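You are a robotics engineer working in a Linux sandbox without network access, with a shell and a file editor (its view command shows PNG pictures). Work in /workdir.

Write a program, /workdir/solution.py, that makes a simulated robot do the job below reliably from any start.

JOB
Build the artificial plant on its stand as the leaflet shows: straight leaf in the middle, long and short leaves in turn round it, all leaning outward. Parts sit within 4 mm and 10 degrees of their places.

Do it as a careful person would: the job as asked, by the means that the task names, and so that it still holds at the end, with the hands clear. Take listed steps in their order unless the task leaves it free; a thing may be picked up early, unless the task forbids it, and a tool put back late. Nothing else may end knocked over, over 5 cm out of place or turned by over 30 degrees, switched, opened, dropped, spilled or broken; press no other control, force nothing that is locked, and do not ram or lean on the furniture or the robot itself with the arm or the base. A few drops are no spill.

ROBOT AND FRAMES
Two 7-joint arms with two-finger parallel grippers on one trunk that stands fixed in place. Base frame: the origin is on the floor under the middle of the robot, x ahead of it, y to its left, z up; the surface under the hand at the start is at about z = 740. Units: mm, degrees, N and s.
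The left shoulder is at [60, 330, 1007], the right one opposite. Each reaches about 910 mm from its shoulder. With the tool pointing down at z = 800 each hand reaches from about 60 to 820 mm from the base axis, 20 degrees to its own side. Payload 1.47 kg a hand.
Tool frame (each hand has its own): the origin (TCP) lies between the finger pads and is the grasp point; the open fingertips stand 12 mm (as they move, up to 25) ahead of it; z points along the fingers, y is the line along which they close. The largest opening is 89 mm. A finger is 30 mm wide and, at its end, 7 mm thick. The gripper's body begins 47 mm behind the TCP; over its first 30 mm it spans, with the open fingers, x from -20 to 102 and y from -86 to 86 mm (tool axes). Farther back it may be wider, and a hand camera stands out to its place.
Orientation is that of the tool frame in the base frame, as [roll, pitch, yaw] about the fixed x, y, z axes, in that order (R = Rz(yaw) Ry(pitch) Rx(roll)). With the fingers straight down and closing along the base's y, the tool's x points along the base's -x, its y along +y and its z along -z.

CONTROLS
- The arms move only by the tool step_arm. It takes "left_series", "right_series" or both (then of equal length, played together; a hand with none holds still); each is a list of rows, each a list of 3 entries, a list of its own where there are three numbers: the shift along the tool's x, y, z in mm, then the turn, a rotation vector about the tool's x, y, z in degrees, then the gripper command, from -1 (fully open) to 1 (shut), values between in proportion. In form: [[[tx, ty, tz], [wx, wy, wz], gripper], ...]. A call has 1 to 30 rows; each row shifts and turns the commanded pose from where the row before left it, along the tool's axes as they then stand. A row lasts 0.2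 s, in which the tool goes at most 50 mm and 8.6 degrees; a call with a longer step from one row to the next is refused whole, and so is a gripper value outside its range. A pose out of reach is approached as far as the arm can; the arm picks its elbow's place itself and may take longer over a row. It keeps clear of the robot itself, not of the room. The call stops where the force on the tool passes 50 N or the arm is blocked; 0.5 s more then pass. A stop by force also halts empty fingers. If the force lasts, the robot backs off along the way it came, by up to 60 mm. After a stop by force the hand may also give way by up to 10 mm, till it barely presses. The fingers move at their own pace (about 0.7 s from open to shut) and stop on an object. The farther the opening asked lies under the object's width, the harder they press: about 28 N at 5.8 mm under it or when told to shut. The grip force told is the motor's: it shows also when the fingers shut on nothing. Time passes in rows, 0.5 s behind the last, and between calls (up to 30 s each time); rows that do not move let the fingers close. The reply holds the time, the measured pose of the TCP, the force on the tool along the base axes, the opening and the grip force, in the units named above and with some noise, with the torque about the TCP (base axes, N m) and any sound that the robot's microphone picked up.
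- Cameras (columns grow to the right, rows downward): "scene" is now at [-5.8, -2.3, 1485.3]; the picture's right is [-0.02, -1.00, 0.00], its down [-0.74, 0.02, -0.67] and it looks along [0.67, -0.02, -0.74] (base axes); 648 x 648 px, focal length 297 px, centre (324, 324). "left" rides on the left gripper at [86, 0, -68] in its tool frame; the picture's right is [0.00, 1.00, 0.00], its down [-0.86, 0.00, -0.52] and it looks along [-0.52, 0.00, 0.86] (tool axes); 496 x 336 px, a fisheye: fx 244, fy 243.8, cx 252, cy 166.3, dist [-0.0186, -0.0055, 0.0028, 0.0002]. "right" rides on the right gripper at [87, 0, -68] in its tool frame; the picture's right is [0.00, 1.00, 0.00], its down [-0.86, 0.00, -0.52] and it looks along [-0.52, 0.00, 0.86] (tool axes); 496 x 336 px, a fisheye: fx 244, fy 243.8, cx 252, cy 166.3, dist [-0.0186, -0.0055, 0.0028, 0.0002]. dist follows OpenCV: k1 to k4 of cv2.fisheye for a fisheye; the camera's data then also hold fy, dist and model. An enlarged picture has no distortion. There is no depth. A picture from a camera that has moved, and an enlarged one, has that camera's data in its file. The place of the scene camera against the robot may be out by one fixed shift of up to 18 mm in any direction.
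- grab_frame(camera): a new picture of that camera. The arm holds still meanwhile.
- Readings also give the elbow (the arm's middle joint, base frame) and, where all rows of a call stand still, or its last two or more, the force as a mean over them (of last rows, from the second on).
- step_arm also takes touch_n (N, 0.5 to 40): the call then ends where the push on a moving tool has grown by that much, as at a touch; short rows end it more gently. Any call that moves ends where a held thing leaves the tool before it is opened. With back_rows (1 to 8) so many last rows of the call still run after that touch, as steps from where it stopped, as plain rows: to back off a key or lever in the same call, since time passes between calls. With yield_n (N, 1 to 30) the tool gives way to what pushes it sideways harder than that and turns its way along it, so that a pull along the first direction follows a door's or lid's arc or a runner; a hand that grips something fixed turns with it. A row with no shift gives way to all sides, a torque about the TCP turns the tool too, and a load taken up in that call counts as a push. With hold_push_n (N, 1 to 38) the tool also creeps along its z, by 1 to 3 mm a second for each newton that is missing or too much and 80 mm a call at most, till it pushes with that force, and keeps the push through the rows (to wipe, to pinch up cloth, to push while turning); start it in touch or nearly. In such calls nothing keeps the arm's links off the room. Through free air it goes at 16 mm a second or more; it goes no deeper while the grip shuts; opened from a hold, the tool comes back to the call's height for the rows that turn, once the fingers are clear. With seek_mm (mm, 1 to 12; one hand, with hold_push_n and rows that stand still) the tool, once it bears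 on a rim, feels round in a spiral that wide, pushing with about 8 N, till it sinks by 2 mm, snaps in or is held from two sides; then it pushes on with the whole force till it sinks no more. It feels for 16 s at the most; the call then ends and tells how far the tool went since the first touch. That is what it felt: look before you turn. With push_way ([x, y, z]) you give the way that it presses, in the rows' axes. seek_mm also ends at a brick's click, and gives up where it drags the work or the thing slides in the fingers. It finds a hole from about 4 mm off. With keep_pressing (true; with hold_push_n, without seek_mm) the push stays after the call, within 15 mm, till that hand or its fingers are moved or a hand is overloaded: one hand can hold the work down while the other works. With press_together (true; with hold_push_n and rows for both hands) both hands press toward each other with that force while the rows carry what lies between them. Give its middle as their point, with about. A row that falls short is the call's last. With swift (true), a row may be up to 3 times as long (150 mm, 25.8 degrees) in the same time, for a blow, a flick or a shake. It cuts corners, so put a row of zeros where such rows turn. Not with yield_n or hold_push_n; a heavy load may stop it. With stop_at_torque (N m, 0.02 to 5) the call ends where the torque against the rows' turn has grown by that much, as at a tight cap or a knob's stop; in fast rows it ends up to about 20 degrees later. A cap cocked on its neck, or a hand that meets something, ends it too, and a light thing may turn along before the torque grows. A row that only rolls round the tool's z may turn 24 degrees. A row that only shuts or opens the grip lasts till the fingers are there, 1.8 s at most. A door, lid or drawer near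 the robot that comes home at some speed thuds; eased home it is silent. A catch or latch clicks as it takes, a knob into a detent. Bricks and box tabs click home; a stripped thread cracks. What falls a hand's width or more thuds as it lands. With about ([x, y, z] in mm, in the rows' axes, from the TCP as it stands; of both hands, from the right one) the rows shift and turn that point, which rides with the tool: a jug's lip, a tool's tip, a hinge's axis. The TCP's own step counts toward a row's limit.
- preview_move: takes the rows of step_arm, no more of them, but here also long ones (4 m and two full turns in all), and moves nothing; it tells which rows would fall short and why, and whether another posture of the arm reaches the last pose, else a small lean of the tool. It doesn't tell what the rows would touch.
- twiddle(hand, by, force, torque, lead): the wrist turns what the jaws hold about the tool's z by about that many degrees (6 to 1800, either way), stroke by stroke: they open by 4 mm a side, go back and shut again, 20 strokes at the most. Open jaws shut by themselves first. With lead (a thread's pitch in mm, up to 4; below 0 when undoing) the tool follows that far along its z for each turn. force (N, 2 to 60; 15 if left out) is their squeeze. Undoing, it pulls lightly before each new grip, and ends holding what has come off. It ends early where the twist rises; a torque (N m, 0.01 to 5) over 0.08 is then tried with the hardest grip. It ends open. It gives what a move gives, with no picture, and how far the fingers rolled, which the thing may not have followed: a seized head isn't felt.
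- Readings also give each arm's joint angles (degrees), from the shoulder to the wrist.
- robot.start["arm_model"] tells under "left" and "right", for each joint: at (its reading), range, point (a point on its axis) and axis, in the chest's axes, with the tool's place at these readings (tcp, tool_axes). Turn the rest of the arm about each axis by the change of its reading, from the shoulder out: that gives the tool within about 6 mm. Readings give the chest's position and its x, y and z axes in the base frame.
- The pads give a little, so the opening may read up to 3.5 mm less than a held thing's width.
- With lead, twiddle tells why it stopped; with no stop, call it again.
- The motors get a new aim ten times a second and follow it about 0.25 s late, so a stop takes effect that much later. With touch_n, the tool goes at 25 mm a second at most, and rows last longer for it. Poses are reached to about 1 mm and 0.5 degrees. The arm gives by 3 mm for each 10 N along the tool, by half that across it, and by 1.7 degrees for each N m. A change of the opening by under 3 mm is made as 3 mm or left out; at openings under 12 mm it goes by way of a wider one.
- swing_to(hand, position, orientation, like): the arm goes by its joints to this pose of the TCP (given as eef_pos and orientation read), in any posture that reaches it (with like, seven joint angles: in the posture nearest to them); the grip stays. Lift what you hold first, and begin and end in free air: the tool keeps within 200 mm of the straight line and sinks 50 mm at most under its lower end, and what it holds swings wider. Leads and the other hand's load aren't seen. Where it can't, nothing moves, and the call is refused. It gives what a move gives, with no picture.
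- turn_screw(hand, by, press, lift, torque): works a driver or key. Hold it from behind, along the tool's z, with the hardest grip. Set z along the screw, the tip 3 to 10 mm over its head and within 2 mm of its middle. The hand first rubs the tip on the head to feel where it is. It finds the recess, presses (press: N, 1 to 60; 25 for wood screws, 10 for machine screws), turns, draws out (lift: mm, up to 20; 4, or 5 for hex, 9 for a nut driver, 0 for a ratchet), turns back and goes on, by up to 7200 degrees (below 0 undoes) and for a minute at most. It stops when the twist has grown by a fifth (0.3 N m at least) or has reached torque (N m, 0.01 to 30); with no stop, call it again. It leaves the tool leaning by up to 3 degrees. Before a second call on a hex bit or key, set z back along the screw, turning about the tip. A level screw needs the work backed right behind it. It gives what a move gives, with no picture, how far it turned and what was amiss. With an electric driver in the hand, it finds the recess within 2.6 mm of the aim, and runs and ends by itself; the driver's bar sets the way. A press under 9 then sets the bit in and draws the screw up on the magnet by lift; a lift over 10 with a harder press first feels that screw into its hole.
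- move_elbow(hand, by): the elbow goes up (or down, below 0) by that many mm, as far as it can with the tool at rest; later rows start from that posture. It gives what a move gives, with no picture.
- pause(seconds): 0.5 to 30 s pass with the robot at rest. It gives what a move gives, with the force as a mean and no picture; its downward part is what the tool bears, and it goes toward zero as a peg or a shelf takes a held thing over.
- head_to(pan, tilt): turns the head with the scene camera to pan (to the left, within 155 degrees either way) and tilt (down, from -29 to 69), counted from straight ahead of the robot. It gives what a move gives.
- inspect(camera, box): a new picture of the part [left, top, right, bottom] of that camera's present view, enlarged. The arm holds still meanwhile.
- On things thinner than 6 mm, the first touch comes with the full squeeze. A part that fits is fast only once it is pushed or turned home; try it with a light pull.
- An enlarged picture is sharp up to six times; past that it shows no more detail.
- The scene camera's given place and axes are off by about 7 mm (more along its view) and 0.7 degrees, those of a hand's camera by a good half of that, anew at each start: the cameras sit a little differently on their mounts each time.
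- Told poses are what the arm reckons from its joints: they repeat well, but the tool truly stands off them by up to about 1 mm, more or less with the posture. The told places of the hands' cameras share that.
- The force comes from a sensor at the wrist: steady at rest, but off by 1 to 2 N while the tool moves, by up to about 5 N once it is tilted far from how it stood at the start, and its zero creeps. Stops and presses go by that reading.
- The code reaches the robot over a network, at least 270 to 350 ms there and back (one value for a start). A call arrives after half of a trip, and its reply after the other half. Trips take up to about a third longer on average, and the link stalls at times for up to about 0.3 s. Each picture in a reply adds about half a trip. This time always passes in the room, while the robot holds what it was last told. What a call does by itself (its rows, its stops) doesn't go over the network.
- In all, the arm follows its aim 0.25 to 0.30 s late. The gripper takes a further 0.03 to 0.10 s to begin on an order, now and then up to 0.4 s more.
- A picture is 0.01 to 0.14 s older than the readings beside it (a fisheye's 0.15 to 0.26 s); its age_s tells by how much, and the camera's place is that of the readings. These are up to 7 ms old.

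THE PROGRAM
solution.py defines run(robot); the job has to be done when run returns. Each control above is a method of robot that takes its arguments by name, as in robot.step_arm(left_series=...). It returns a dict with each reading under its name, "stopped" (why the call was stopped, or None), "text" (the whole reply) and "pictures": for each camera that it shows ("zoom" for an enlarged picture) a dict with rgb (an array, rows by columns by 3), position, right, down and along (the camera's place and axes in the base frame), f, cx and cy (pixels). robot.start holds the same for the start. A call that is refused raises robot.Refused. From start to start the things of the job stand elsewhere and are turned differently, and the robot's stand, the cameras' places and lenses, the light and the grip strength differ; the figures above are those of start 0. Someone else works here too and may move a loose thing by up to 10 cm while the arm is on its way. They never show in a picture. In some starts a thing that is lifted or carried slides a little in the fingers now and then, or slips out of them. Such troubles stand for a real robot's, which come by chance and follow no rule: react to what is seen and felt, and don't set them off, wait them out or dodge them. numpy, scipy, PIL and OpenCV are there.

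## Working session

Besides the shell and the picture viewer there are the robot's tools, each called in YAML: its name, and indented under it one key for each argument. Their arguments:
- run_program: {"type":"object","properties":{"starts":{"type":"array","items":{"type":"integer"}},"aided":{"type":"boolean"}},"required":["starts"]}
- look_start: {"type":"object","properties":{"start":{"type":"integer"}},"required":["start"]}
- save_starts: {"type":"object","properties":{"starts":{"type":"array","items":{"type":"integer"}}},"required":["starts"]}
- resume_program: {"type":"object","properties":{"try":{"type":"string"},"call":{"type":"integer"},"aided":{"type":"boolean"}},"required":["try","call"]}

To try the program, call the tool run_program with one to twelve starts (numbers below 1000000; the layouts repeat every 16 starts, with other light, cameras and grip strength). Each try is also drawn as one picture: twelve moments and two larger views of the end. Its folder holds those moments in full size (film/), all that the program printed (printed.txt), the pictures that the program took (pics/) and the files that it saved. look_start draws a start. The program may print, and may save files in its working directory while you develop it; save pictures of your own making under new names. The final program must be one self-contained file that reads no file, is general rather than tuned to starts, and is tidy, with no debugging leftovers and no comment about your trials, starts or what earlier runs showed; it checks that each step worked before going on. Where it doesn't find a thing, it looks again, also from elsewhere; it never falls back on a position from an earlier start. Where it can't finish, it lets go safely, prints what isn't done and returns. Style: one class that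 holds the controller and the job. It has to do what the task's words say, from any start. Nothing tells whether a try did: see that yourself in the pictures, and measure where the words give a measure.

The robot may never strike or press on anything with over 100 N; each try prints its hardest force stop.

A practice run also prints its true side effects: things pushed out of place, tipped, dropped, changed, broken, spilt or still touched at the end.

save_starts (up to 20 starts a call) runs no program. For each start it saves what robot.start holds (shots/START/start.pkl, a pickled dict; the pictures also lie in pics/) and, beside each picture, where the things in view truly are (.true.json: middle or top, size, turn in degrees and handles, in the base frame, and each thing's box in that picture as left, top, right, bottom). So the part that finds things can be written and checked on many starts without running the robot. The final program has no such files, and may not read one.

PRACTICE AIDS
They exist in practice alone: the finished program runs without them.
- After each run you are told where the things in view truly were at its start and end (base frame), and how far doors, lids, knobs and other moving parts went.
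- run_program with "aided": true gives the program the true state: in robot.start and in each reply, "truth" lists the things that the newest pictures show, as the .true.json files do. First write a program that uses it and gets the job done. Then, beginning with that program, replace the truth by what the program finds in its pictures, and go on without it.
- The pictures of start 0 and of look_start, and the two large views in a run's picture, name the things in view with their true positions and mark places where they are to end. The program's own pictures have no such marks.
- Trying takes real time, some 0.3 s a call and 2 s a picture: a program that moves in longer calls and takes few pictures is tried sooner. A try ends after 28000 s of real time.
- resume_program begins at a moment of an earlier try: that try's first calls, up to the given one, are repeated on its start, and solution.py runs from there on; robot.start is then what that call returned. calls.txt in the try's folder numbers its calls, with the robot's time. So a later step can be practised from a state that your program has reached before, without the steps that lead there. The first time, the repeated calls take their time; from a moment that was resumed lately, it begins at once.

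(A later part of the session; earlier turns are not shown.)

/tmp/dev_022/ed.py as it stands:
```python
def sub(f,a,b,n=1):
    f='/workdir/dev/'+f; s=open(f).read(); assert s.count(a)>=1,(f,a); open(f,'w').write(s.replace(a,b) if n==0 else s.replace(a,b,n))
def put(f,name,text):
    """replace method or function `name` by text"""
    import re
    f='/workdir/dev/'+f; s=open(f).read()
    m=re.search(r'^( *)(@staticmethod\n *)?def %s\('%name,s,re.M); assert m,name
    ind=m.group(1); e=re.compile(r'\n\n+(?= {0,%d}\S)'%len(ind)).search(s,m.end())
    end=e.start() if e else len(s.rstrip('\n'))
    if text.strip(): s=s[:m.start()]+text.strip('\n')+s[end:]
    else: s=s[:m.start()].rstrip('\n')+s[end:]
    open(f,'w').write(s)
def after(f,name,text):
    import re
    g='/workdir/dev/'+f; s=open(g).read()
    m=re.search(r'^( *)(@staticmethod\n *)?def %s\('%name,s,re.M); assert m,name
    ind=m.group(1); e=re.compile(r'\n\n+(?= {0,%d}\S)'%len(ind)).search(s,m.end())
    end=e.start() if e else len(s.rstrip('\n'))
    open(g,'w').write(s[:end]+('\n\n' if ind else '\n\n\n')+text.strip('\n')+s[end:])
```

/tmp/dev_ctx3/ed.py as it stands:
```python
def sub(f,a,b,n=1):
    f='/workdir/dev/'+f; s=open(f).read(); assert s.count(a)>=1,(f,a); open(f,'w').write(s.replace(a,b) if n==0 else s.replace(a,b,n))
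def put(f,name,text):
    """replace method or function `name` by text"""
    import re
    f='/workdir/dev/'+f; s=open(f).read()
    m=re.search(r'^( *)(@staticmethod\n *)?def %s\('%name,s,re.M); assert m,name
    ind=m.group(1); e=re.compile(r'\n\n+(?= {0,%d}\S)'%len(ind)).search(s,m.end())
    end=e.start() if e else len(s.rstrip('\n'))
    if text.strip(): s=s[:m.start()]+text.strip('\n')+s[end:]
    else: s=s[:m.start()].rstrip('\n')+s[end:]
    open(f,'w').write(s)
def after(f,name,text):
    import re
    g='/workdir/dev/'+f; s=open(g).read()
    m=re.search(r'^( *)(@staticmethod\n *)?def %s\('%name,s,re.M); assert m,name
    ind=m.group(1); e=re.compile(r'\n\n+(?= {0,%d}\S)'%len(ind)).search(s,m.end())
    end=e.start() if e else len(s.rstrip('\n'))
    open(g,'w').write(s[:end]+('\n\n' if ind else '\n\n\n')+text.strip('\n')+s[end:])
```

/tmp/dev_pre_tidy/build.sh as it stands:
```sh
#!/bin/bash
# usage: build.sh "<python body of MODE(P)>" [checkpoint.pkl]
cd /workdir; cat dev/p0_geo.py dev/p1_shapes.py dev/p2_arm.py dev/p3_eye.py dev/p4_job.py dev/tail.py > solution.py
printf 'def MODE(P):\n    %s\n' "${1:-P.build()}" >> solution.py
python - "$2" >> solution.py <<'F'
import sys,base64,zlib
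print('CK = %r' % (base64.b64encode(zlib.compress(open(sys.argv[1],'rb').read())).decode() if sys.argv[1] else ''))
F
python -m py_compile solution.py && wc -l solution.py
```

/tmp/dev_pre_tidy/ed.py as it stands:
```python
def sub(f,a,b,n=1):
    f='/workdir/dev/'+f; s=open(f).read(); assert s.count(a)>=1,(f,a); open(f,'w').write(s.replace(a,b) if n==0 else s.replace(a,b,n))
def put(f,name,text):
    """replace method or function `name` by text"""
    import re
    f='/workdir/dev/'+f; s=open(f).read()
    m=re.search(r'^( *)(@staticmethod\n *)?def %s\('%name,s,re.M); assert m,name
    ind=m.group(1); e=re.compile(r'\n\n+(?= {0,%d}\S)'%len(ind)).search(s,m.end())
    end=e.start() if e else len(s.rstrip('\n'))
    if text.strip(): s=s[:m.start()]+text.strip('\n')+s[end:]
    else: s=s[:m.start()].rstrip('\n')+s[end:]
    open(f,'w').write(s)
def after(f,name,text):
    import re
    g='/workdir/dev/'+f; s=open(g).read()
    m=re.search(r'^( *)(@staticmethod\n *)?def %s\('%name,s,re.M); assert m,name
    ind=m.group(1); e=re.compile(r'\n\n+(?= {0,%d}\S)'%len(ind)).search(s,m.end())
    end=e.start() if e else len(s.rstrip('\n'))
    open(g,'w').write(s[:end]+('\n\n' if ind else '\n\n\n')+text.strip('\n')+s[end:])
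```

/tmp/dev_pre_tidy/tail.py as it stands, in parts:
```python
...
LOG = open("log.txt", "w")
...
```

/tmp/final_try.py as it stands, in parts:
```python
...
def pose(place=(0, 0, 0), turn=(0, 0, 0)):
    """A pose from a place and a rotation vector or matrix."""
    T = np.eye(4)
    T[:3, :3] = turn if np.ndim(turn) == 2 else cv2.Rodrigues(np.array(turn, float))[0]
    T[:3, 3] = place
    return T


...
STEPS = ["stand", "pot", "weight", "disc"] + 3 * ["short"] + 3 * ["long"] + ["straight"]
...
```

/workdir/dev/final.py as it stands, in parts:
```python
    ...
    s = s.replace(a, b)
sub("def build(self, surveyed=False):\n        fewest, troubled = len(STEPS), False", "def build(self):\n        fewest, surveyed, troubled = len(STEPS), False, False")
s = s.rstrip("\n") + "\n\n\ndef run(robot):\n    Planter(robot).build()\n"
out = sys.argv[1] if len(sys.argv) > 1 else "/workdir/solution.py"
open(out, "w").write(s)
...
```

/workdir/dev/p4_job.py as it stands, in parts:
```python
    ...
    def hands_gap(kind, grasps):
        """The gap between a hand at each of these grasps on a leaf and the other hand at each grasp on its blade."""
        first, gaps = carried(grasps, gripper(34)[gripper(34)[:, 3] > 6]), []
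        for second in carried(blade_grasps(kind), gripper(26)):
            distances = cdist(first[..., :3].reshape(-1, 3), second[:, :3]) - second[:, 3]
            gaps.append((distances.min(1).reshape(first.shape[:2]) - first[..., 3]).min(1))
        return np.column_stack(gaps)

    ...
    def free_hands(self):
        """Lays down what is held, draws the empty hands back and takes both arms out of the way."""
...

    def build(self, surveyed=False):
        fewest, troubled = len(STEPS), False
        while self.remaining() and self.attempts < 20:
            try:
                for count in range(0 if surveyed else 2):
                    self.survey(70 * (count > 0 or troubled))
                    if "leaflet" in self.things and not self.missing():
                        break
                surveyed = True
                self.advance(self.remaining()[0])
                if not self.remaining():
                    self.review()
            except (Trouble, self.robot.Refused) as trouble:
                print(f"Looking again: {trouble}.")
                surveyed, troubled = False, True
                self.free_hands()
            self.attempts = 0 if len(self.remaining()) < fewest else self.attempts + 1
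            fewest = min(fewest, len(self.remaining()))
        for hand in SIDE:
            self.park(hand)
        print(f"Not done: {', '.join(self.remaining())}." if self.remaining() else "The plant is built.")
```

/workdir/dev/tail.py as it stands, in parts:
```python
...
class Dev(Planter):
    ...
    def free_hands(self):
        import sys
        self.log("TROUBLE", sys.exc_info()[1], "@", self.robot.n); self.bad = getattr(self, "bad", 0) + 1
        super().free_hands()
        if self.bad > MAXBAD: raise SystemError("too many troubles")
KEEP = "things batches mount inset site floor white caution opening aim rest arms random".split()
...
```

run_program:
  starts: [49,51,52,53,54,55,56,57,58,59,60,61]

```text
start 49: the program ran to its end; ended at 435 s after 183 calls; force stops 0; side effects: ap leaf2 is still touched; picture: runs/027_start49/film.png
truly, at the start (base frame, mm): three-legged plant stand middle [647.0, 0.0, 774.0], turned -90.0 degrees; clay pot middle [494.0, 178.0, 789.0], turned -73.0 degrees; cement weight middle [424.0, 344.0, 766.0], turned 175.0 degrees; pebble disc middle [526.0, -216.0, 761.0], turned 160.0 degrees; long leaf middle [726.0, -113.0, 748.0], turned 81.0 degrees; short leaf middle [671.0, 345.0, 751.0], turned -34.0 degrees; long leaf middle [596.0, -226.0, 760.0], turned -60.0 degrees; short leaf middle [811.0, 281.0, 751.0], turned 172.0 degrees; long leaf middle [494.0, -324.0, 746.0], turned -113.0 degrees; short leaf middle [778.0, 85.0, 751.0], turned -166.0 degrees; straight leaf middle [743.0, -429.0, 745.0], turned -89.0 degrees; short leaf rack middle [757.0, 261.0, 754.0], turned -99.0 degrees
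truly, at the end (base frame, mm): three-legged plant stand middle [339.0, 4.0, 774.0], turned -110.0 degrees; clay pot middle [351.0, 1.0, 830.0], turned -78.0 degrees; cement weight middle [350.0, 2.0, 813.0], turned 89.0 degrees; pebble disc middle [526.0, -216.0, 761.0], turned 160.0 degrees; long leaf middle [726.0, -113.0, 748.0], turned 81.0 degrees; short leaf middle [671.0, 345.0, 751.0], turned -34.0 degrees; long leaf middle [596.0, -227.0, 806.0], turned -59.0 degrees; short leaf middle [811.0, 281.0, 751.0], turned 172.0 degrees; long leaf middle [494.0, -324.0, 746.0], turned -113.0 degrees; short leaf middle [778.0, 85.0, 751.0], turned -166.0 degrees; straight leaf middle [743.0, -429.0, 745.0], turned -89.0 degrees; long leaf rack middle [725.0, -270.0, 754.0], turned -90.0 degrees; plant leaflet middle [919.0, 0.0, 873.0], turned -90.0 degrees
] - 12)) @ pose(-0.9 * Y, np.pi * Y)
                                 ~~~~~~^^^^^^
KeyError: 'disc'

start 51: the program ran to its end; ended at 2100 s after 904 calls; force stops 0; side effects: none; picture: runs/027_start51/film.png
truly, at the start (base frame, mm): three-legged plant stand middle [514.0, 121.0, 774.0], turned -82.0 degrees; clay pot middle [562.0, 318.0, 789.0], turned 20.0 degrees; cement weight middle [650.0, 546.0, 766.0], turned 70.0 degrees; pebble disc middle [433.0, -81.0, 761.0], turned 167.0 degrees; long leaf middle [647.0, -133.0, 748.0], turned -26.0 degrees; short leaf middle [898.0, 415.0, 751.0], turned 49.0 degrees; long leaf middle [738.0, -222.0, 766.0], turned -88.0 degrees; short leaf middle [698.0, 296.0, 751.0], turned 16.0 degrees; long leaf middle [633.0, -384.0, 746.0], turned -9.0 degrees; short leaf middle [709.0, 74.0, 751.0], turned 132.0 degrees; straight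 leaf middle [554.0, -323.0, 745.0], turned 117.0 degrees; long leaf rack middle [740.0, -207.0, 754.0], turned -91.0 degrees
truly, at the end (base frame, mm): three-legged plant stand middle [334.0, 2.0, 774.0], turned -102.0 degrees; clay pot middle [345.0, 0.0, 830.0], turned 7.0 degrees; cement weight middle [344.0, 2.0, 813.0], turned 28.0 degrees; pebble disc middle [344.0, -1.0, 864.0], turned -161.0 degrees; long leaf middle [362.0, -53.0, 936.0], turned 19.0 degrees; short leaf middle [307.0, -44.0, 914.0], turned -41.0 degrees; long leaf middle [381.0, 40.0, 936.0], turned 139.0 degrees; short leaf middle [402.0, -12.0, 914.0], turned 79.0 degrees; long leaf middle [290.0, 10.0, 936.0], turned -101.0 degrees; short leaf middle [326.0, 54.0, 914.0], turned -161.0 degrees; straight leaf middle [344.0, -1.0, 967.0], turned -101.0 degrees
Looking again: the weight was not brought to its place.
Looking again: the short leaf 2 was not brought to its place.
The plant is built.

start 52: the program ran to its end; ended at 186 s after 79 calls; force stops 0; side effects: ap leaf5 is still touched; picture: runs/027_start52/film.png
truly, at the start (base frame, mm): three-legged plant stand middle [700.0, 99.0, 774.0], turned -96.0 degrees; clay pot middle [542.0, 300.0, 789.0], turned 11.0 degrees; cement weight middle [533.0, 520.0, 766.0], turned -146.0 degrees; pebble disc middle [466.0, -163.0, 761.0], turned -19.0 degrees; long leaf middle [603.0, -38.0, 748.0], turned -119.0 degrees; short leaf middle [679.0, 543.0, 751.0], turned -103.0 degrees; long leaf middle [803.0, -144.0, 746.0], turned -165.0 degrees; short leaf middle [690.0, 384.0, 751.0], turned 157.0 degrees; long leaf middle [720.0, -352.0, 748.0], turned -48.0 degrees; short leaf middle [757.0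, 154.0, 746.0], turned 44.0 degrees; straight leaf middle [585.0, -315.0, 745.0], turned 6.0 degrees; long leaf rack middle [725.0, -170.0, 754.0], turned -90.0 degrees
truly, at the end (base frame, mm): three-legged plant stand middle [700.0, 99.0, 774.0], turned -96.0 degrees; clay pot middle [542.0, 300.0, 789.0], turned 11.0 degrees; cement weight middle [533.0, 520.0, 766.0], turned -146.0 degrees; pebble disc middle [466.0, -163.0, 761.0], turned -19.0 degrees; long leaf middle [603.0, -38.0, 748.0], turned -119.0 degrees; short leaf middle [679.0, 543.0, 751.0], turned -103.0 degrees; long leaf middle [803.0, -144.0, 746.0], turned -165.0 degrees; short leaf middle [690.0, 384.0, 751.0], turned 157.0 degrees; long leaf middle [720.0, -352.0, 748.0], turned -48.0 degrees; short leaf middle [757.0, 155.0, 794.0], turned 45.0 degrees; straight leaf middle [585.0, -315.0, 745.0], turned 6.0 degrees; short leaf rack middle [743.0, 321.0, 754.0], turned -89.0 degrees; plant leaflet middle [918.0, 94.0, 873.0], turned -91.0 degrees; long leaf rack middle [725.0, -170.0, 754.0], turned -90.0 degrees
 - 12)) @ pose(-0.9 * Y, np.pi * Y)
                                 ~~~~~~^^^^^^
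KeyError: 'stand'

start 53: the program ran to its end; ended at 1607 s after 667 calls; force stops 0; side effects: none; picture: runs/027_start53/film.png
truly, at the start (base frame, mm): three-legged plant stand middle [542.0, 65.0, 774.0], turned -161.0 degrees; clay pot middle [620.0, 240.0, 789.0], turned -90.0 degrees; cement weight middle [641.0, 380.0, 766.0], turned 157.0 degrees; pebble disc middle [482.0, -145.0, 761.0], turned -115.0 degrees; long leaf middle [714.0, -71.0, 748.0], turned 75.0 degrees; short leaf middle [408.0, 308.0, 751.0], turned -40.0 degrees; long leaf middle [796.0, -286.0, 748.0], turned 153.0 degrees; short leaf middle [775.0, 221.0, 814.0], turned 91.0 degrees; long leaf middle [681.0, -396.0, 748.0], turned 144.0 degrees; short leaf middle [755.0, 130.0, 761.0], turned 37.0 degrees; straight leaf middle [528.0, -370.0, 745.0], turned 118.0 degrees; long leaf rack middle [663.0, -231.0, 754.0], turned -94.0 degrees
truly, at the end (base frame, mm): three-legged plant stand middle [344.0, 12.0, 774.0], turned -141.0 degrees; clay pot middle [349.0, 4.0, 830.0], turned 167.0 degrees; cement weight middle [348.0, 5.0, 813.0], turned 175.0 degrees; pebble disc middle [349.0, 6.0, 864.0], turned -82.0 degrees; long leaf middle [329.0, -46.0, 936.0], turned -22.0 degrees; short leaf middle [385.0, -39.0, 914.0], turned 38.0 degrees; long leaf middle [404.0, 14.0, 936.0], turned 98.0 degrees; short leaf middle [292.0, -2.0, 914.0], turned -82.0 degrees; long leaf middle [315.0, 49.0, 936.0], turned -142.0 degrees; short leaf middle [370.0, 59.0, 914.0], turned 158.0 degrees; straight leaf middle [349.0, 5.0, 967.0], turned -142.0 degrees
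Looking again: the weight has moved.
The plant is built.

start 54: the program ran to its end; ended at 1556 s after 645 calls; force stops 0; side effects: none; picture: runs/027_start54/film.png
truly, at the start (base frame, mm): three-legged plant stand middle [650.0, -103.0, 774.0], turned -92.0 degrees; clay pot middle [574.0, 53.0, 789.0], turned 4.0 degrees; cement weight middle [576.0, 230.0, 766.0], turned -50.0 degrees; pebble disc middle [465.0, -228.0, 761.0], turned 48.0 degrees; long leaf middle [646.0, -209.0, 746.0], turned -140.0 degrees; short leaf middle [749.0, 255.0, 751.0], turned 72.0 degrees; long leaf middle [717.0, -391.0, 836.0], turned 85.0 degrees; short leaf middle [699.0, 118.0, 751.0], turned -17.0 degrees; long leaf middle [522.0, -401.0, 746.0], turned -56.0 degrees; short leaf middle [744.0, -49.0, 745.0], turned -11.0 degrees; straight leaf middle [571.0, -462.0, 745.0], turned 151.0 degrees
truly, at the end (base frame, mm): three-legged plant stand middle [340.0, 4.0, 774.0], turned -112.0 degrees; clay pot middle [351.0, 2.0, 830.0], turned -50.0 degrees; cement weight middle [350.0, 3.0, 813.0], turned -45.0 degrees; pebble disc middle [351.0, 3.0, 864.0], turned 9.0 degrees; long leaf middle [394.0, 38.0, 936.0], turned 129.0 degrees; short leaf middle [307.0, -32.0, 914.0], turned -51.0 degrees; long leaf middle [299.0, 22.0, 936.0], turned -111.0 degrees; short leaf middle [342.0, 60.0, 914.0], turned -171.0 degrees; long leaf middle [360.0, -52.0, 936.0], turned 9.0 degrees; short leaf middle [404.0, -18.0, 914.0], turned 69.0 degrees; straight leaf middle [351.0, 3.0, 967.0], turned 129.0 degrees
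The plant is built.

start 55: the program ran to its end; ended at 1761 s after 697 calls; force stops 0; side effects: none; picture: runs/027_start55/film.png
truly, at the start (base frame, mm): three-legged plant stand middle [709.0, 43.0, 774.0], turned 88.0 degrees; clay pot middle [488.0, 130.0, 789.0], turned -106.0 degrees; cement weight middle [541.0, 385.0, 766.0], turned -68.0 degrees; pebble disc middle [462.0, -66.0, 761.0], turned -77.0 degrees; long leaf middle [740.0, -188.0, 836.0], turned 90.0 degrees; short leaf middle [871.0, 377.0, 751.0], turned -178.0 degrees; long leaf middle [512.0, -275.0, 748.0], turned -26.0 degrees; short leaf middle [739.0, 201.0, 751.0], turned 148.0 degrees; long leaf middle [650.0, -382.0, 748.0], turned -173.0 degrees; short leaf middle [669.0, -211.0, 751.0], turned -15.0 degrees; straight leaf middle [758.0, -329.0, 770.0], turned 94.0 degrees; short leaf rack middle [701.0, 293.0, 754.0], turned -103.0 degrees; long leaf rack middle [725.0, -270.0, 754.0], turned -90.0 degrees; plant leaflet middle [919.0, 0.0, 873.0], turned -90.0 degrees
truly, at the end (base frame, mm): three-legged plant stand middle [359.0, 5.0, 774.0], turned 108.0 degrees; clay pot middle [350.0, 2.0, 830.0], turned -131.0 degrees; cement weight middle [350.0, 0.0, 813.0], turned -127.0 degrees; pebble disc middle [349.0, 1.0, 864.0], turned -72.0 degrees; long leaf middle [402.0, 17.0, 936.0], turned 108.0 degrees; short leaf middle [295.0, -15.0, 914.0], turned -72.0 degrees; long leaf middle [337.0, -53.0, 936.0], turned -12.0 degrees; short leaf middle [361.0, 58.0, 914.0], turned 168.0 degrees; long leaf middle [308.0, 38.0, 936.0], turned -132.0 degrees; short leaf middle [392.0, -37.0, 914.0], turned 48.0 degrees; straight leaf middle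 [350.0, 1.0, 967.0], turned -133.0 degrees
The plant is built.

start 56: the program ran to its end; ended at 171 s after 72 calls; force stops 0; side effects: ap leaf0 is still touched; picture: runs/027_start56/film.png
truly, at the start (base frame, mm): three-legged plant stand middle [645.0, -29.0, 774.0], turned -7.0 degrees; clay pot middle [624.0, 144.0, 789.0], turned 83.0 degrees; cement weight middle [468.0, 283.0, 766.0], turned -26.0 degrees; pebble disc middle [541.0, -188.0, 761.0], turned -1.0 degrees; long leaf middle [709.0, -147.0, 748.0], turned -119.0 degrees; short leaf middle [706.0, 420.0, 751.0], turned -138.0 degrees; long leaf middle [657.0, -205.0, 748.0], turned 48.0 degrees; short leaf middle [716.0, 188.0, 796.0], turned -66.0 degrees; long leaf middle [676.0, -501.0, 748.0], turned 74.0 degrees; short leaf middle [819.0, -9.0, 751.0], turned 139.0 degrees; straight leaf middle [870.0, -419.0, 745.0], turned 126.0 degrees
truly, at the end (base frame, mm): three-legged plant stand middle [645.0, -29.0, 774.0], turned -7.0 degrees; clay pot middle [624.0, 144.0, 789.0], turned 83.0 degrees; cement weight middle [468.0, 283.0, 766.0], turned -26.0 degrees; pebble disc middle [541.0, -188.0, 761.0], turned -1.0 degrees; long leaf middle [710.0, -147.0, 792.0], turned -120.0 degrees; short leaf middle [706.0, 420.0, 751.0], turned -138.0 degrees; long leaf middle [657.0, -205.0, 748.0], turned 48.0 degrees; short leaf middle [716.0, 188.0, 796.0], turned -66.0 degrees; long leaf middle [676.0, -501.0, 748.0], turned 74.0 degrees; short leaf middle [819.0, -9.0, 751.0], turned 139.0 degrees; straight leaf middle [870.0, -419.0, 745.0], turned 126.0 degrees; long leaf rack middle [768.0, -321.0, 754.0], turned -94.0 degrees; plant leaflet middle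 [969.0, -50.0, 873.0], turned -90.0 degrees; short leaf rack middle [805.0, 185.0, 754.0], turned -90.0 degrees
 - 12)) @ pose(-0.9 * Y, np.pi * Y)
                                 ~~~~~~^^^^^^
KeyError: 'stand'

start 57: the program ran to its end; ended at 1757 s after 727 calls; force stops 0; side effects: none; picture: runs/027_start57/film.png
truly, at the start (base frame, mm): three-legged plant stand middle [528.0, 74.0, 774.0], turned 13.0 degrees; clay pot middle [544.0, 321.0, 789.0], turned -159.0 degrees; cement weight middle [590.0, 522.0, 766.0], turned -179.0 degrees; pebble disc middle [536.0, -115.0, 761.0], turned 2.0 degrees; long leaf middle [676.0, 77.0, 748.0], turned 164.0 degrees; short leaf middle [740.0, 523.0, 751.0], turned -74.0 degrees; long leaf middle [788.0, -126.0, 748.0], turned -11.0 degrees; short leaf middle [773.0, 335.0, 814.0], turned 90.0 degrees; long leaf middle [634.0, -266.0, 748.0], turned -144.0 degrees; short leaf middle [761.0, 123.0, 751.0], turned -47.0 degrees; straight leaf middle [654.0, -339.0, 745.0], turned -121.0 degrees
truly, at the end (base frame, mm): three-legged plant stand middle [348.0, -11.0, 774.0], turned -12.0 degrees; clay pot middle [350.0, 1.0, 830.0], turned 158.0 degrees; cement weight middle [350.0, 1.0, 813.0], turned 52.0 degrees; pebble disc middle [350.0, 2.0, 864.0], turned 49.0 degrees; long leaf middle [308.0, 39.0, 936.0], turned -131.0 degrees; short leaf middle [362.0, 59.0, 914.0], turned 169.0 degrees; long leaf middle [402.0, 20.0, 936.0], turned 109.0 degrees; short leaf middle [296.0, -16.0, 914.0], turned -71.0 degrees; long leaf middle [340.0, -52.0, 936.0], turned -11.0 degrees; short leaf middle [394.0, -36.0, 914.0], turned 49.0 degrees; straight leaf middle [350.0, 2.0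, 967.0], turned 109.0 degrees
Looking again: the stand has moved.
The plant is built.

start 58: the program ran to its end; ended at 1589 s after 660 calls; force stops 0; side effects: none; picture: runs/027_start58/film.png
truly, at the start (base frame, mm): three-legged plant stand middle [647.0, 100.0, 774.0], turned -90.0 degrees; clay pot middle [626.0, 263.0, 789.0], turned -170.0 degrees; cement weight middle [558.0, 463.0, 766.0], turned -51.0 degrees; pebble disc middle [543.0, -73.0, 761.0], turned 29.0 degrees; long leaf middle [551.0, 82.0, 748.0], turned 62.0 degrees; short leaf middle [753.0, 465.0, 751.0], turned 83.0 degrees; long leaf middle [698.0, -55.0, 766.0], turned -99.0 degrees; short leaf middle [779.0, 362.0, 814.0], turned 94.0 degrees; long leaf middle [628.0, -212.0, 746.0], turned -5.0 degrees; short leaf middle [769.0, 87.0, 751.0], turned 158.0 degrees; straight leaf middle [720.0, -386.0, 745.0], turned 129.0 degrees; long leaf rack middle [708.0, -123.0, 754.0], turned -88.0 degrees
truly, at the end (base frame, mm): three-legged plant stand middle [339.0, -5.0, 774.0], turned -70.0 degrees; clay pot middle [350.0, -1.0, 830.0], turned 161.0 degrees; cement weight middle [349.0, -2.0, 813.0], turned -147.0 degrees; pebble disc middle [349.0, -1.0, 864.0], turned 50.0 degrees; long leaf middle [359.0, 53.0, 936.0], turned 170.0 degrees; short leaf middle [404.0, 18.0, 914.0], turned 110.0 degrees; long leaf middle [297.0, -20.0, 936.0], turned -70.0 degrees; short leaf middle [339.0, -57.0, 914.0], turned -10.0 degrees; long leaf middle [391.0, -38.0, 936.0], turned 50.0 degrees; short leaf middle [306.0, 36.0, 914.0], turned -130.0 degrees; straight leaf middle [349.0, -1.0, 967.0], turned 169.0 degrees
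The plant is built.

start 59: the program ran to its end; ended at 1565 s after 644 calls; force stops 0; side effects: none; picture: runs/027_start59/film.png
truly, at the start (base frame, mm): three-legged plant stand middle [647.0, 0.0, 774.0], turned -90.0 degrees; clay pot middle [561.0, 162.0, 789.0], turned 1.0 degrees; cement weight middle [474.0, 309.0, 766.0], turned 130.0 degrees; pebble disc middle [444.0, -78.0, 761.0], turned 77.0 degrees; long leaf middle [778.0, -152.0, 748.0], turned 17.0 degrees; short leaf middle [797.0, 361.0, 751.0], turned 87.0 degrees; long leaf middle [598.0, -226.0, 748.0], turned -8.0 degrees; short leaf middle [777.0, 244.0, 814.0], turned 99.0 degrees; long leaf middle [740.0, -298.0, 836.0], turned 90.0 degrees; short leaf middle [706.0, 204.0, 751.0], turned 3.0 degrees; straight leaf middle [578.0, -372.0, 745.0], turned -59.0 degrees; long leaf rack middle [725.0, -270.0, 754.0], turned -90.0 degrees
truly, at the end (base frame, mm): three-legged plant stand middle [337.0, -5.0, 774.0], turned -70.0 degrees; clay pot middle [348.0, 1.0, 830.0], turned 29.0 degrees; cement weight middle [346.0, 2.0, 813.0], turned 119.0 degrees; pebble disc middle [347.0, 1.0, 864.0], turned 57.0 degrees; long leaf middle [350.0, 56.0, 936.0], turned 177.0 degrees; short leaf middle [299.0, 33.0, 914.0], turned -123.0 degrees; long leaf middle [298.0, -24.0, 936.0], turned -63.0 degrees; short leaf middle [344.0, -57.0, 914.0], turned -3.0 degrees; long leaf middle [393.0, -29.0, 936.0], turned 57.0 degrees; short leaf middle [398.0, 27.0, 914.0], turned 117.0 degrees; straight leaf middle [347.0, 2.0, 967.0], turned 57.0 degrees
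The plant is built.

start 60: the program ran to its end; ended at 1553 s after 639 calls; force stops 0; side effects: none; picture: runs/027_start60/film.png
truly, at the start (base frame, mm): three-legged plant stand middle [615.0, 10.0, 774.0], turned 38.0 degrees; clay pot middle [620.0, 190.0, 789.0], turned -90.0 degrees; cement weight middle [750.0, 436.0, 766.0], turned -111.0 degrees; pebble disc middle [445.0, -195.0, 761.0], turned 149.0 degrees; long leaf middle [651.0, -161.0, 748.0], turned -53.0 degrees; short leaf middle [582.0, 334.0, 751.0], turned -147.0 degrees; long leaf middle [672.0, -221.0, 749.0], turned 0.0 degrees; short leaf middle [855.0, 217.0, 814.0], turned 94.0 degrees; long leaf middle [614.0, -329.0, 748.0], turned 154.0 degrees; short leaf middle [859.0, 162.0, 814.0], turned 94.0 degrees; straight leaf middle [725.0, -353.0, 849.0], turned -90.0 degrees; long leaf rack middle [725.0, -270.0, 754.0], turned -90.0 degrees
truly, at the end (base frame, mm): three-legged plant stand middle [354.0, -11.0, 774.0], turned 18.0 degrees; clay pot middle [350.0, 1.0, 830.0], turned -147.0 degrees; cement weight middle [351.0, 1.0, 813.0], turned 132.0 degrees; pebble disc middle [350.0, 0.0, 864.0], turned 138.0 degrees; long leaf middle [384.0, 39.0, 936.0], turned 138.0 degrees; short leaf middle [332.0, 54.0, 914.0], turned -162.0 degrees; long leaf middle [296.0, 11.0, 936.0], turned -102.0 degrees; short leaf middle [407.0, -11.0, 914.0], turned 78.0 degrees; long leaf middle [367.0, -53.0, 936.0], turned 18.0 degrees; short leaf middle [312.0, -43.0, 914.0], turned -42.0 degrees; straight leaf middle [350.0, 0.0, 967.0], turned 18.0 degrees
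The plant is built.

start 61: the program ran to its end; ended at 1878 s after 769 calls; force stops 0; side effects: none; picture: runs/027_start61/film.png
truly, at the start (base frame, mm): three-legged plant stand middle [636.0, 114.0, 774.0], turned -91.0 degrees; clay pot middle [458.0, 188.0, 789.0], turned 152.0 degrees; cement weight middle [539.0, 463.0, 766.0], turned -143.0 degrees; pebble disc middle [461.0, -12.0, 761.0], turned 148.0 degrees; long leaf middle [759.0, 110.0, 748.0], turned -37.0 degrees; short leaf middle [685.0, 480.0, 751.0], turned -67.0 degrees; long leaf middle [663.0, -44.0, 748.0], turned 174.0 degrees; short leaf middle [773.0, 335.0, 814.0], turned 90.0 degrees; long leaf middle [688.0, -332.0, 746.0], turned 86.0 degrees; short leaf middle [805.0, 255.0, 751.0], turned -179.0 degrees; straight leaf middle [630.0, -242.0, 745.0], turned -37.0 degrees
truly, at the end (base frame, mm): three-legged plant stand middle [338.0, -5.0, 774.0], turned -70.0 degrees; clay pot middle [349.0, 0.0, 830.0], turned 169.0 degrees; cement weight middle [348.0, -2.0, 813.0], turned 177.0 degrees; pebble disc middle [349.0, 0.0, 864.0], turned 167.0 degrees; long leaf middle [361.0, 54.0, 936.0], turned 167.0 degrees; short leaf middle [306.0, 39.0, 914.0], turned -133.0 degrees; long leaf middle [296.0, -17.0, 936.0], turned -73.0 degrees; short leaf middle [404.0, 17.0, 914.0], turned 107.0 degrees; long leaf middle [389.0, -38.0, 936.0], turned 47.0 degrees; short leaf middle [336.0, -56.0, 914.0], turned -13.0 degrees; straight leaf middle [348.0, 0.0, 967.0], turned 167.0 degrees
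The plant is built.
```

```bash
cd /workdir; export OMP_NUM_THREADS=1 OPENBLAS_NUM_THREADS=1; for s in 51 53 57 61; do echo "-- $s"; dev/sum 027_start$s | cut -c1-1500; done; grep -n "def advance" -A42 dev/p4_job.py
```

```text
-- 51
survey [0] @ 0 | grasp disc l 0.28 | set_aside [disc] @ 87 | grasp stand r 0.20 | grasp pot l 0.13 | grasp weight l 0.19 | TROUBLE the weight was not brought to its place @ 171 | survey [70] @ 175 | grasp weight l 0.19 | grasp disc l 0.25 | grasp short l 3 | insert [short 3] @ 358 | inserted 0.20 | grasp short l 2 | set_aside [short 2] @ 408 | TROUBLE the short 2 was not brought to its place @ 410 | survey [70] @ 414 | grasp short l 2 | insert [short 2] @ 478 | inserted -0.16 | grasp short l 1 | set_aside [short 1] @ 525 | grasp short l 1 | insert [short 1] @ 555 | inserted -1.32 | grasp long l 2 | insert [long 2] @ 608 | inserted -1.03 | grasp long l 3 | insert [long 3] @ 667 | inserted -0.35 | grasp long l 1 | insert [long 1] @ 732 | inserted -0.64 | grasp straight l 1 | insert [straight 1] @ 786 | inserted -0.02 | review [] @ 893 | real 1477.80 cpu 181.73 sim 2099.60 calls 904 | 
-- 53
survey [0] @ 0 | grasp stand r 0.20 | grasp pot l 0.14 | grasp weight l 0.21 | TROUBLE the weight has moved @ 135 | survey [70] @ 138 | grasp weight l 0.27 | grasp disc l 0.21 | grasp short l 2 | insert [short 2] @ 289 | inserted -0.92 | grasp short l 1 | insert [short 1] @ 338 | inserted 0.61 | grasp short l 3 | set_aside [short 3] @ 376 | grasp short l 3 | insert [short 3] @ 407 | inserted -0.25 | grasp long l 2 | insert [long 2] @ 460 | inserted 0.65 | grasp long l 1 | insert [long 1] @ 512 | inserted -0.74 | grasp long l 3 | insert [long 3] @ 565 | inserted -1.02 | grasp straight l 1 | insert [straight 1] @ 628 | inserted 0.20 | review [] @ 656 | real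 1160.56 cpu 130.87 sim 1606.60 calls 667 | 
-- 57
survey [0] @ 0 | grasp stand r 0.20 | TROUBLE the stand has moved @ 72 | survey [70] @ 75 | grasp stand l 0.19 | grasp pot l 0.15 | grasp weight l 0.24 | grasp disc l 0.22 | grasp short l 2 | insert [short 2] @ 285 | inserted -0.39 | grasp short l 1 | insert [short 1] @ 350 | inserted -0.59 | grasp short l 3 | insert [short 3] @ 404 | inserted -1.08 | grasp long l 2 | insert [long 2] @ 477 | inserted -0.03 | grasp straight l 1 | set_aside [straight 1] @ 516 | grasp long l 1 | insert [long 1] @ 548 | inserted 0.08 | push [long 3] @ 578 | push [long 3] @ 594 | grasp long l 3 | insert [long 3] @ 632 | inserted -0.66 | grasp straight l 1 | insert [straight 1] @ 683 | inserted -0.40 | review [] @ 716 | real 1239.79 cpu 141.81 sim 1756.80 calls 727 | 
-- 61
survey [0] @ 0 | grasp disc l 0.33 | set_aside [disc] @ 77 | grasp stand l 0.19 | grasp pot r 0.19 | grasp weight l 0.40 | grasp disc l 0.25 | grasp short l 1 | insert [short 1] @ 256 | inserted -1.22 | grasp short l 3 | set_aside [short 3] @ 296 | grasp short l 3 | insert [short 3] @ 328 | inserted 0.12 | grasp long l 3 | set_aside [long 3] @ 379 | push [short 2] @ 404 | push [short 2] @ 432 | grasp short l 2 | insert [short 2] @ 473 | inserted -0.03 | grasp long l 3 | insert [long 3] @ 528 | inserted -0.17 | grasp long l 1 | insert [long 1] @ 584 | inserted -1.07 | grasp long l 2 | insert [long 2] @ 650 | inserted 0.34 | grasp straight l 1 | set_aside [straight 1] @ 688 | grasp straight l 1 | insert [straight 1] @ 718 | inserted 0.41 | review [] @ 756 | real 1391.22 cpu 233.48 sim 1877.80 calls 769 | 
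613:    def advance(self, kind):
614-        """Puts a part of this kind in its place, or does one thing that has to be done before that."""
615-        if kind == "stand":
616-            self.site = self.choose_site()
617-        wanted = self.easiest(kind)
618-        name = wanted if self.seated(wanted) else self.hindrance(wanted) or wanted
619-        self.examine(name)
620-        if self.things[name].done:
621-            return
622-        grasp = self.choose_grasp(name)
623-        if not grasp:
624-            self.require(self.things[name].kind in BLADES, f"the {name} cannot be gripped where it is")
625-            stroke = self.choose_stroke(name)
626-            if not stroke.blockers:
627-                self.push(name, stroke)
628-                return
629-            name = stroke.blockers[0]
630-            self.examine(name)
631-            grasp = self.choose_grasp(name)
632-            self.require(grasp, f"the {name} cannot be gripped where it is")
633-        self.take(name, grasp)
634-        poor_grip = grasp.spot == "edges" or grasp.spot == "collar" and (
635-            not 12.5 < self.state[grasp.hand + "_grip_width"] < 24 or self.hands_gap(kind, grasp.pose[None]).max() < 18)
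636-        if name != wanted or poor_grip:
637-            self.set_aside(name)
638-            return
639-        if grasp.spot == "collar":
640-            self.hand_over(name)
641-        (self.insert if kind in BLADES else self.stack if kind in SEATS else self.place_stand)(name)
642-        self.examine(name)
643-
644-    def review(self):
645-        """Looks at the finished plant once more, and takes back the leaves that no longer sit right."""
646-        views = self.look_at_plant()
647-        for name in [name for kind in BLADES for name in self.named(kind)]:
648-            thing = self.things[name]
649-            thing.done = False
650-            thing.done = self.refit(name, views, STANDING, thing.T) and self.seated(name)
651-            if not thing.done:
652-                self.examine(name)
653-
654-    def free_hands(self):
655-        """Lays down what is held, draws the empty hands back and takes both arms out of the way."""
```

```bash
cd /workdir; export OMP_NUM_THREADS=1 OPENBLAS_NUM_THREADS=1; cat > /tmp/t3.py <<'EOF'
exec(open('/workdir/dev/ed.py').read())
f='p4_job.py'
sub(f,'''        poor_grip = grasp.spot == "edges" or grasp.spot == "collar" and (
            not 12.5 < self.state[grasp.hand + "_grip_width"] < 24 or self.hands_gap(kind, grasp.pose[None]).max() < 18)
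        if name != wanted or poor_grip:
''','''        if name != wanted or not self.serves(name, grasp):
''')
after(f,'easiest','''
    def serves(self, name, grasp):
        """Whether a part that is held like this can be built in, or handed over, without being laid down first."""
        if grasp.spot != "collar":
            return grasp.spot != "edges"
        square = 12.5 < self.state[grasp.hand + "_grip_width"] < 24
        return square and self.hands_gap(self.things[name].kind, grasp.pose[None]).max() >= 18
''')
EOF
python /tmp/t3.py; dev/seg 027_start51 165 173 170; echo; dev/seg 027_start51 402 412 170
```

```text
 #165 step l 6 [649.3 546.7 850.8] [ -9 38 -15 84 11 60 -9] w 40.0 F [ 0.1 0.2 -0.2] off 0.82 0.22 
 #166 shot 51 left
refit weight 1 0.34 [-0.4 -0.1 0. ] 0.06
 #167 step l 7 T [649.7 546.8 825.3] [ -9 40 -14 85 11 57 -10] w 40.0 F [0.1 0.2 0.9] off 0.70 0.20 
 #168 step l 14 T [649.3 546.8 790.6] [-10 43 -14 86 12 53 -10] w 40.0 F [ 0. -0.2 0.4] off 0.57 0.20 
 #169 step l 1 [649.5 546.4 791.1] [-10 43 -14 86 12 53 -10] w 19.6 F [ 0.4 -1.2 0.9] 
 #170 step l 4 [649. 546.8 836. ] [ -9 39 -14 85 11 58 -9] w 19.6 F [ 0.3 -0.3 -3.4] off 0.70 0.11 
== stack [weight] @ 170
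 #171 step l 9 [659.2 465.1 861.1] [ -3 34 -12 88 9 59 -7] w 0.0 F [-0.1 0.1 0.2] stopped in row 4 (left hand): the held thing left the tool; the commanded pose is now th
TROUBLE the weight was not brought to its place @ 171
 #172 step l 1 [659.4 465. 860.9] [ -3 34 -12 88 9 59 -7] w 16.1 F [0.1 0. 0.3] 
 #173 step l 4 [658.4 465. 910.3] [ -3 31 -13 84 8 65 -6] w 16.1 F [0. 0.1 0.1] off 1.22 0.10 

 #402 step l 8 [676.9 369.8 824.5] [-30 39 24 93 14 49 -95] w 36.1 F [1. 0.3 0.3] off 1.70 0.29 
 #403 shot 128 left
refit short leaf 2 1 0.63 [0. 0.4 0. ] 0.09
 #404 step l 7 T [679.9 362. 802.7] [-29 41 23 93 14 46 -95] w 36.1 F [0.5 0.3 0.4] off 0.46 0.23 
 #405 step l 15 T [684.2 347.4 770.8] [-27 45 23 93 13 43 -95] w 36.1 F [0.5 0.4 0.1] off 0.22 0.23 
 #406 step l 6 T [684. 347.7 768.7] [-27 45 23 93 13 43 -95] w 36.1 F [0.4 0.4 2.4] off 1.51 0.00 
 #407 step l 1 [684. 348.1 769.5] [-27 45 23 93 13 43 -95] w 20.0 F [-0.1 0.2 4.1] 
 #408 step l 5 [684.1 347.7 816. ] [-28 40 24 92 13 48 -93] w 20.0 F [0.8 1. 0.2] off 0.41 0.18 
== set_aside [short leaf 2] @ 408
 #409 step l 3 [610.8 337. 855.6] [-27 32 23 96 8 65 -93] w 20.0 F [0.5 0.5 0.3] off 0.99 0.16 
 #410 step l 5 [537.2 310. 834. ] [-22 28 22 104 3 70 -85] w 0.0 F [0.4 0.7 0.2] stopped in row 5 (left hand): the held thing left the tool; the commanded pose is now the
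TROUBLE the short leaf 2 was not brought to its place @ 410
 #411 step l 1 [537.1 309.9 834. ] [-23 28 22 104 3 70 -86] w 16.1 F [ 0.7 0.5 -0.1] 
 #412 step l 4 [553.2 322.2 879.6] [-23 27 22 97 3 78 -86] w 16.1 F [0.7 0.2 0.2] off 0.73 0.10 
```

```bash
cd /workdir; export OMP_NUM_THREADS=1 OPENBLAS_NUM_THREADS=1; cat > /tmp/t4.py <<'EOF'
exec(open('/workdir/dev/ed.py').read())
f='p4_job.py'
sub(f,'''            except (Trouble, self.robot.Refused) as trouble:
''','''            except (Trouble, self.robot.Refused, LookupError, ValueError) as trouble:
''')
sub(f,'''    def build(self, surveyed=False):
''','''    def build(self, surveyed=False):
        """Works through the steps; after any trouble, or a measurement that gives nothing, it surveys anew."""
''')
sub('tail.py','''        super().free_hands()
''','''        if not isinstance(sys.exc_info()[1], Trouble): traceback.print_exc(file=LOG); print("BUG")
        super().free_hands()
''')
s=open('/workdir/dev/final.py').read()
s=s.replace('''sub("def build(self, surveyed=False):\\n        fewest, troubled = len(STEPS), False", "def build(self):\\n        fewest, surveyed, troubled = len(STEPS), False, False")''',
'''sub("def build(self, surveyed=False):", "def build(self):")
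sub("fewest, troubled = len(STEPS), False", "fewest, surveyed, troubled = len(STEPS), False, False")''')
open('/workdir/dev/final.py','w').write(s)
EOF
python /tmp/t4.py; python dev/final.py /tmp/final_try.py; dev/build.sh; tail -32 /tmp/final_try.py
```

```text
unused cost in strokes
1686 lines, longest 120
1788 solution.py
            except Trouble:
                if self.holds(hand):
                    self.move(hand, shifted(self.tool(hand), (TABLE - self.cloud(name)[:, 2].min()) * Z), 3, touch_n=4)
                self.let_go(hand)
            self.park(hand)

    def build(self):
        """Works through the steps; after any trouble, or a measurement that gives nothing, it surveys anew."""
        fewest, surveyed, troubled = len(STEPS), False, False
        while self.remaining() and self.attempts < 20:
            try:
                for count in range(0 if surveyed else 2):
                    self.survey(70 * (count > 0 or troubled))
                    if "leaflet" in self.things and not self.missing():
                        break
                surveyed = True
                self.advance(self.remaining()[0])
                if not self.remaining():
                    self.review()
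            except (Trouble, self.robot.Refused, LookupError, ValueError) as trouble:
                print(f"Looking again: {trouble}.")
                surveyed, troubled = False, True
                self.free_hands()
            self.attempts = 0 if len(self.remaining()) < fewest else self.attempts + 1
            fewest = min(fewest, len(self.remaining()))
        for hand in SIDE:
            self.park(hand)
        print(f"Not done: {', '.join(self.remaining())}." if self.remaining() else "The plant is built.")


def run(robot):
    Planter(robot).build()
```

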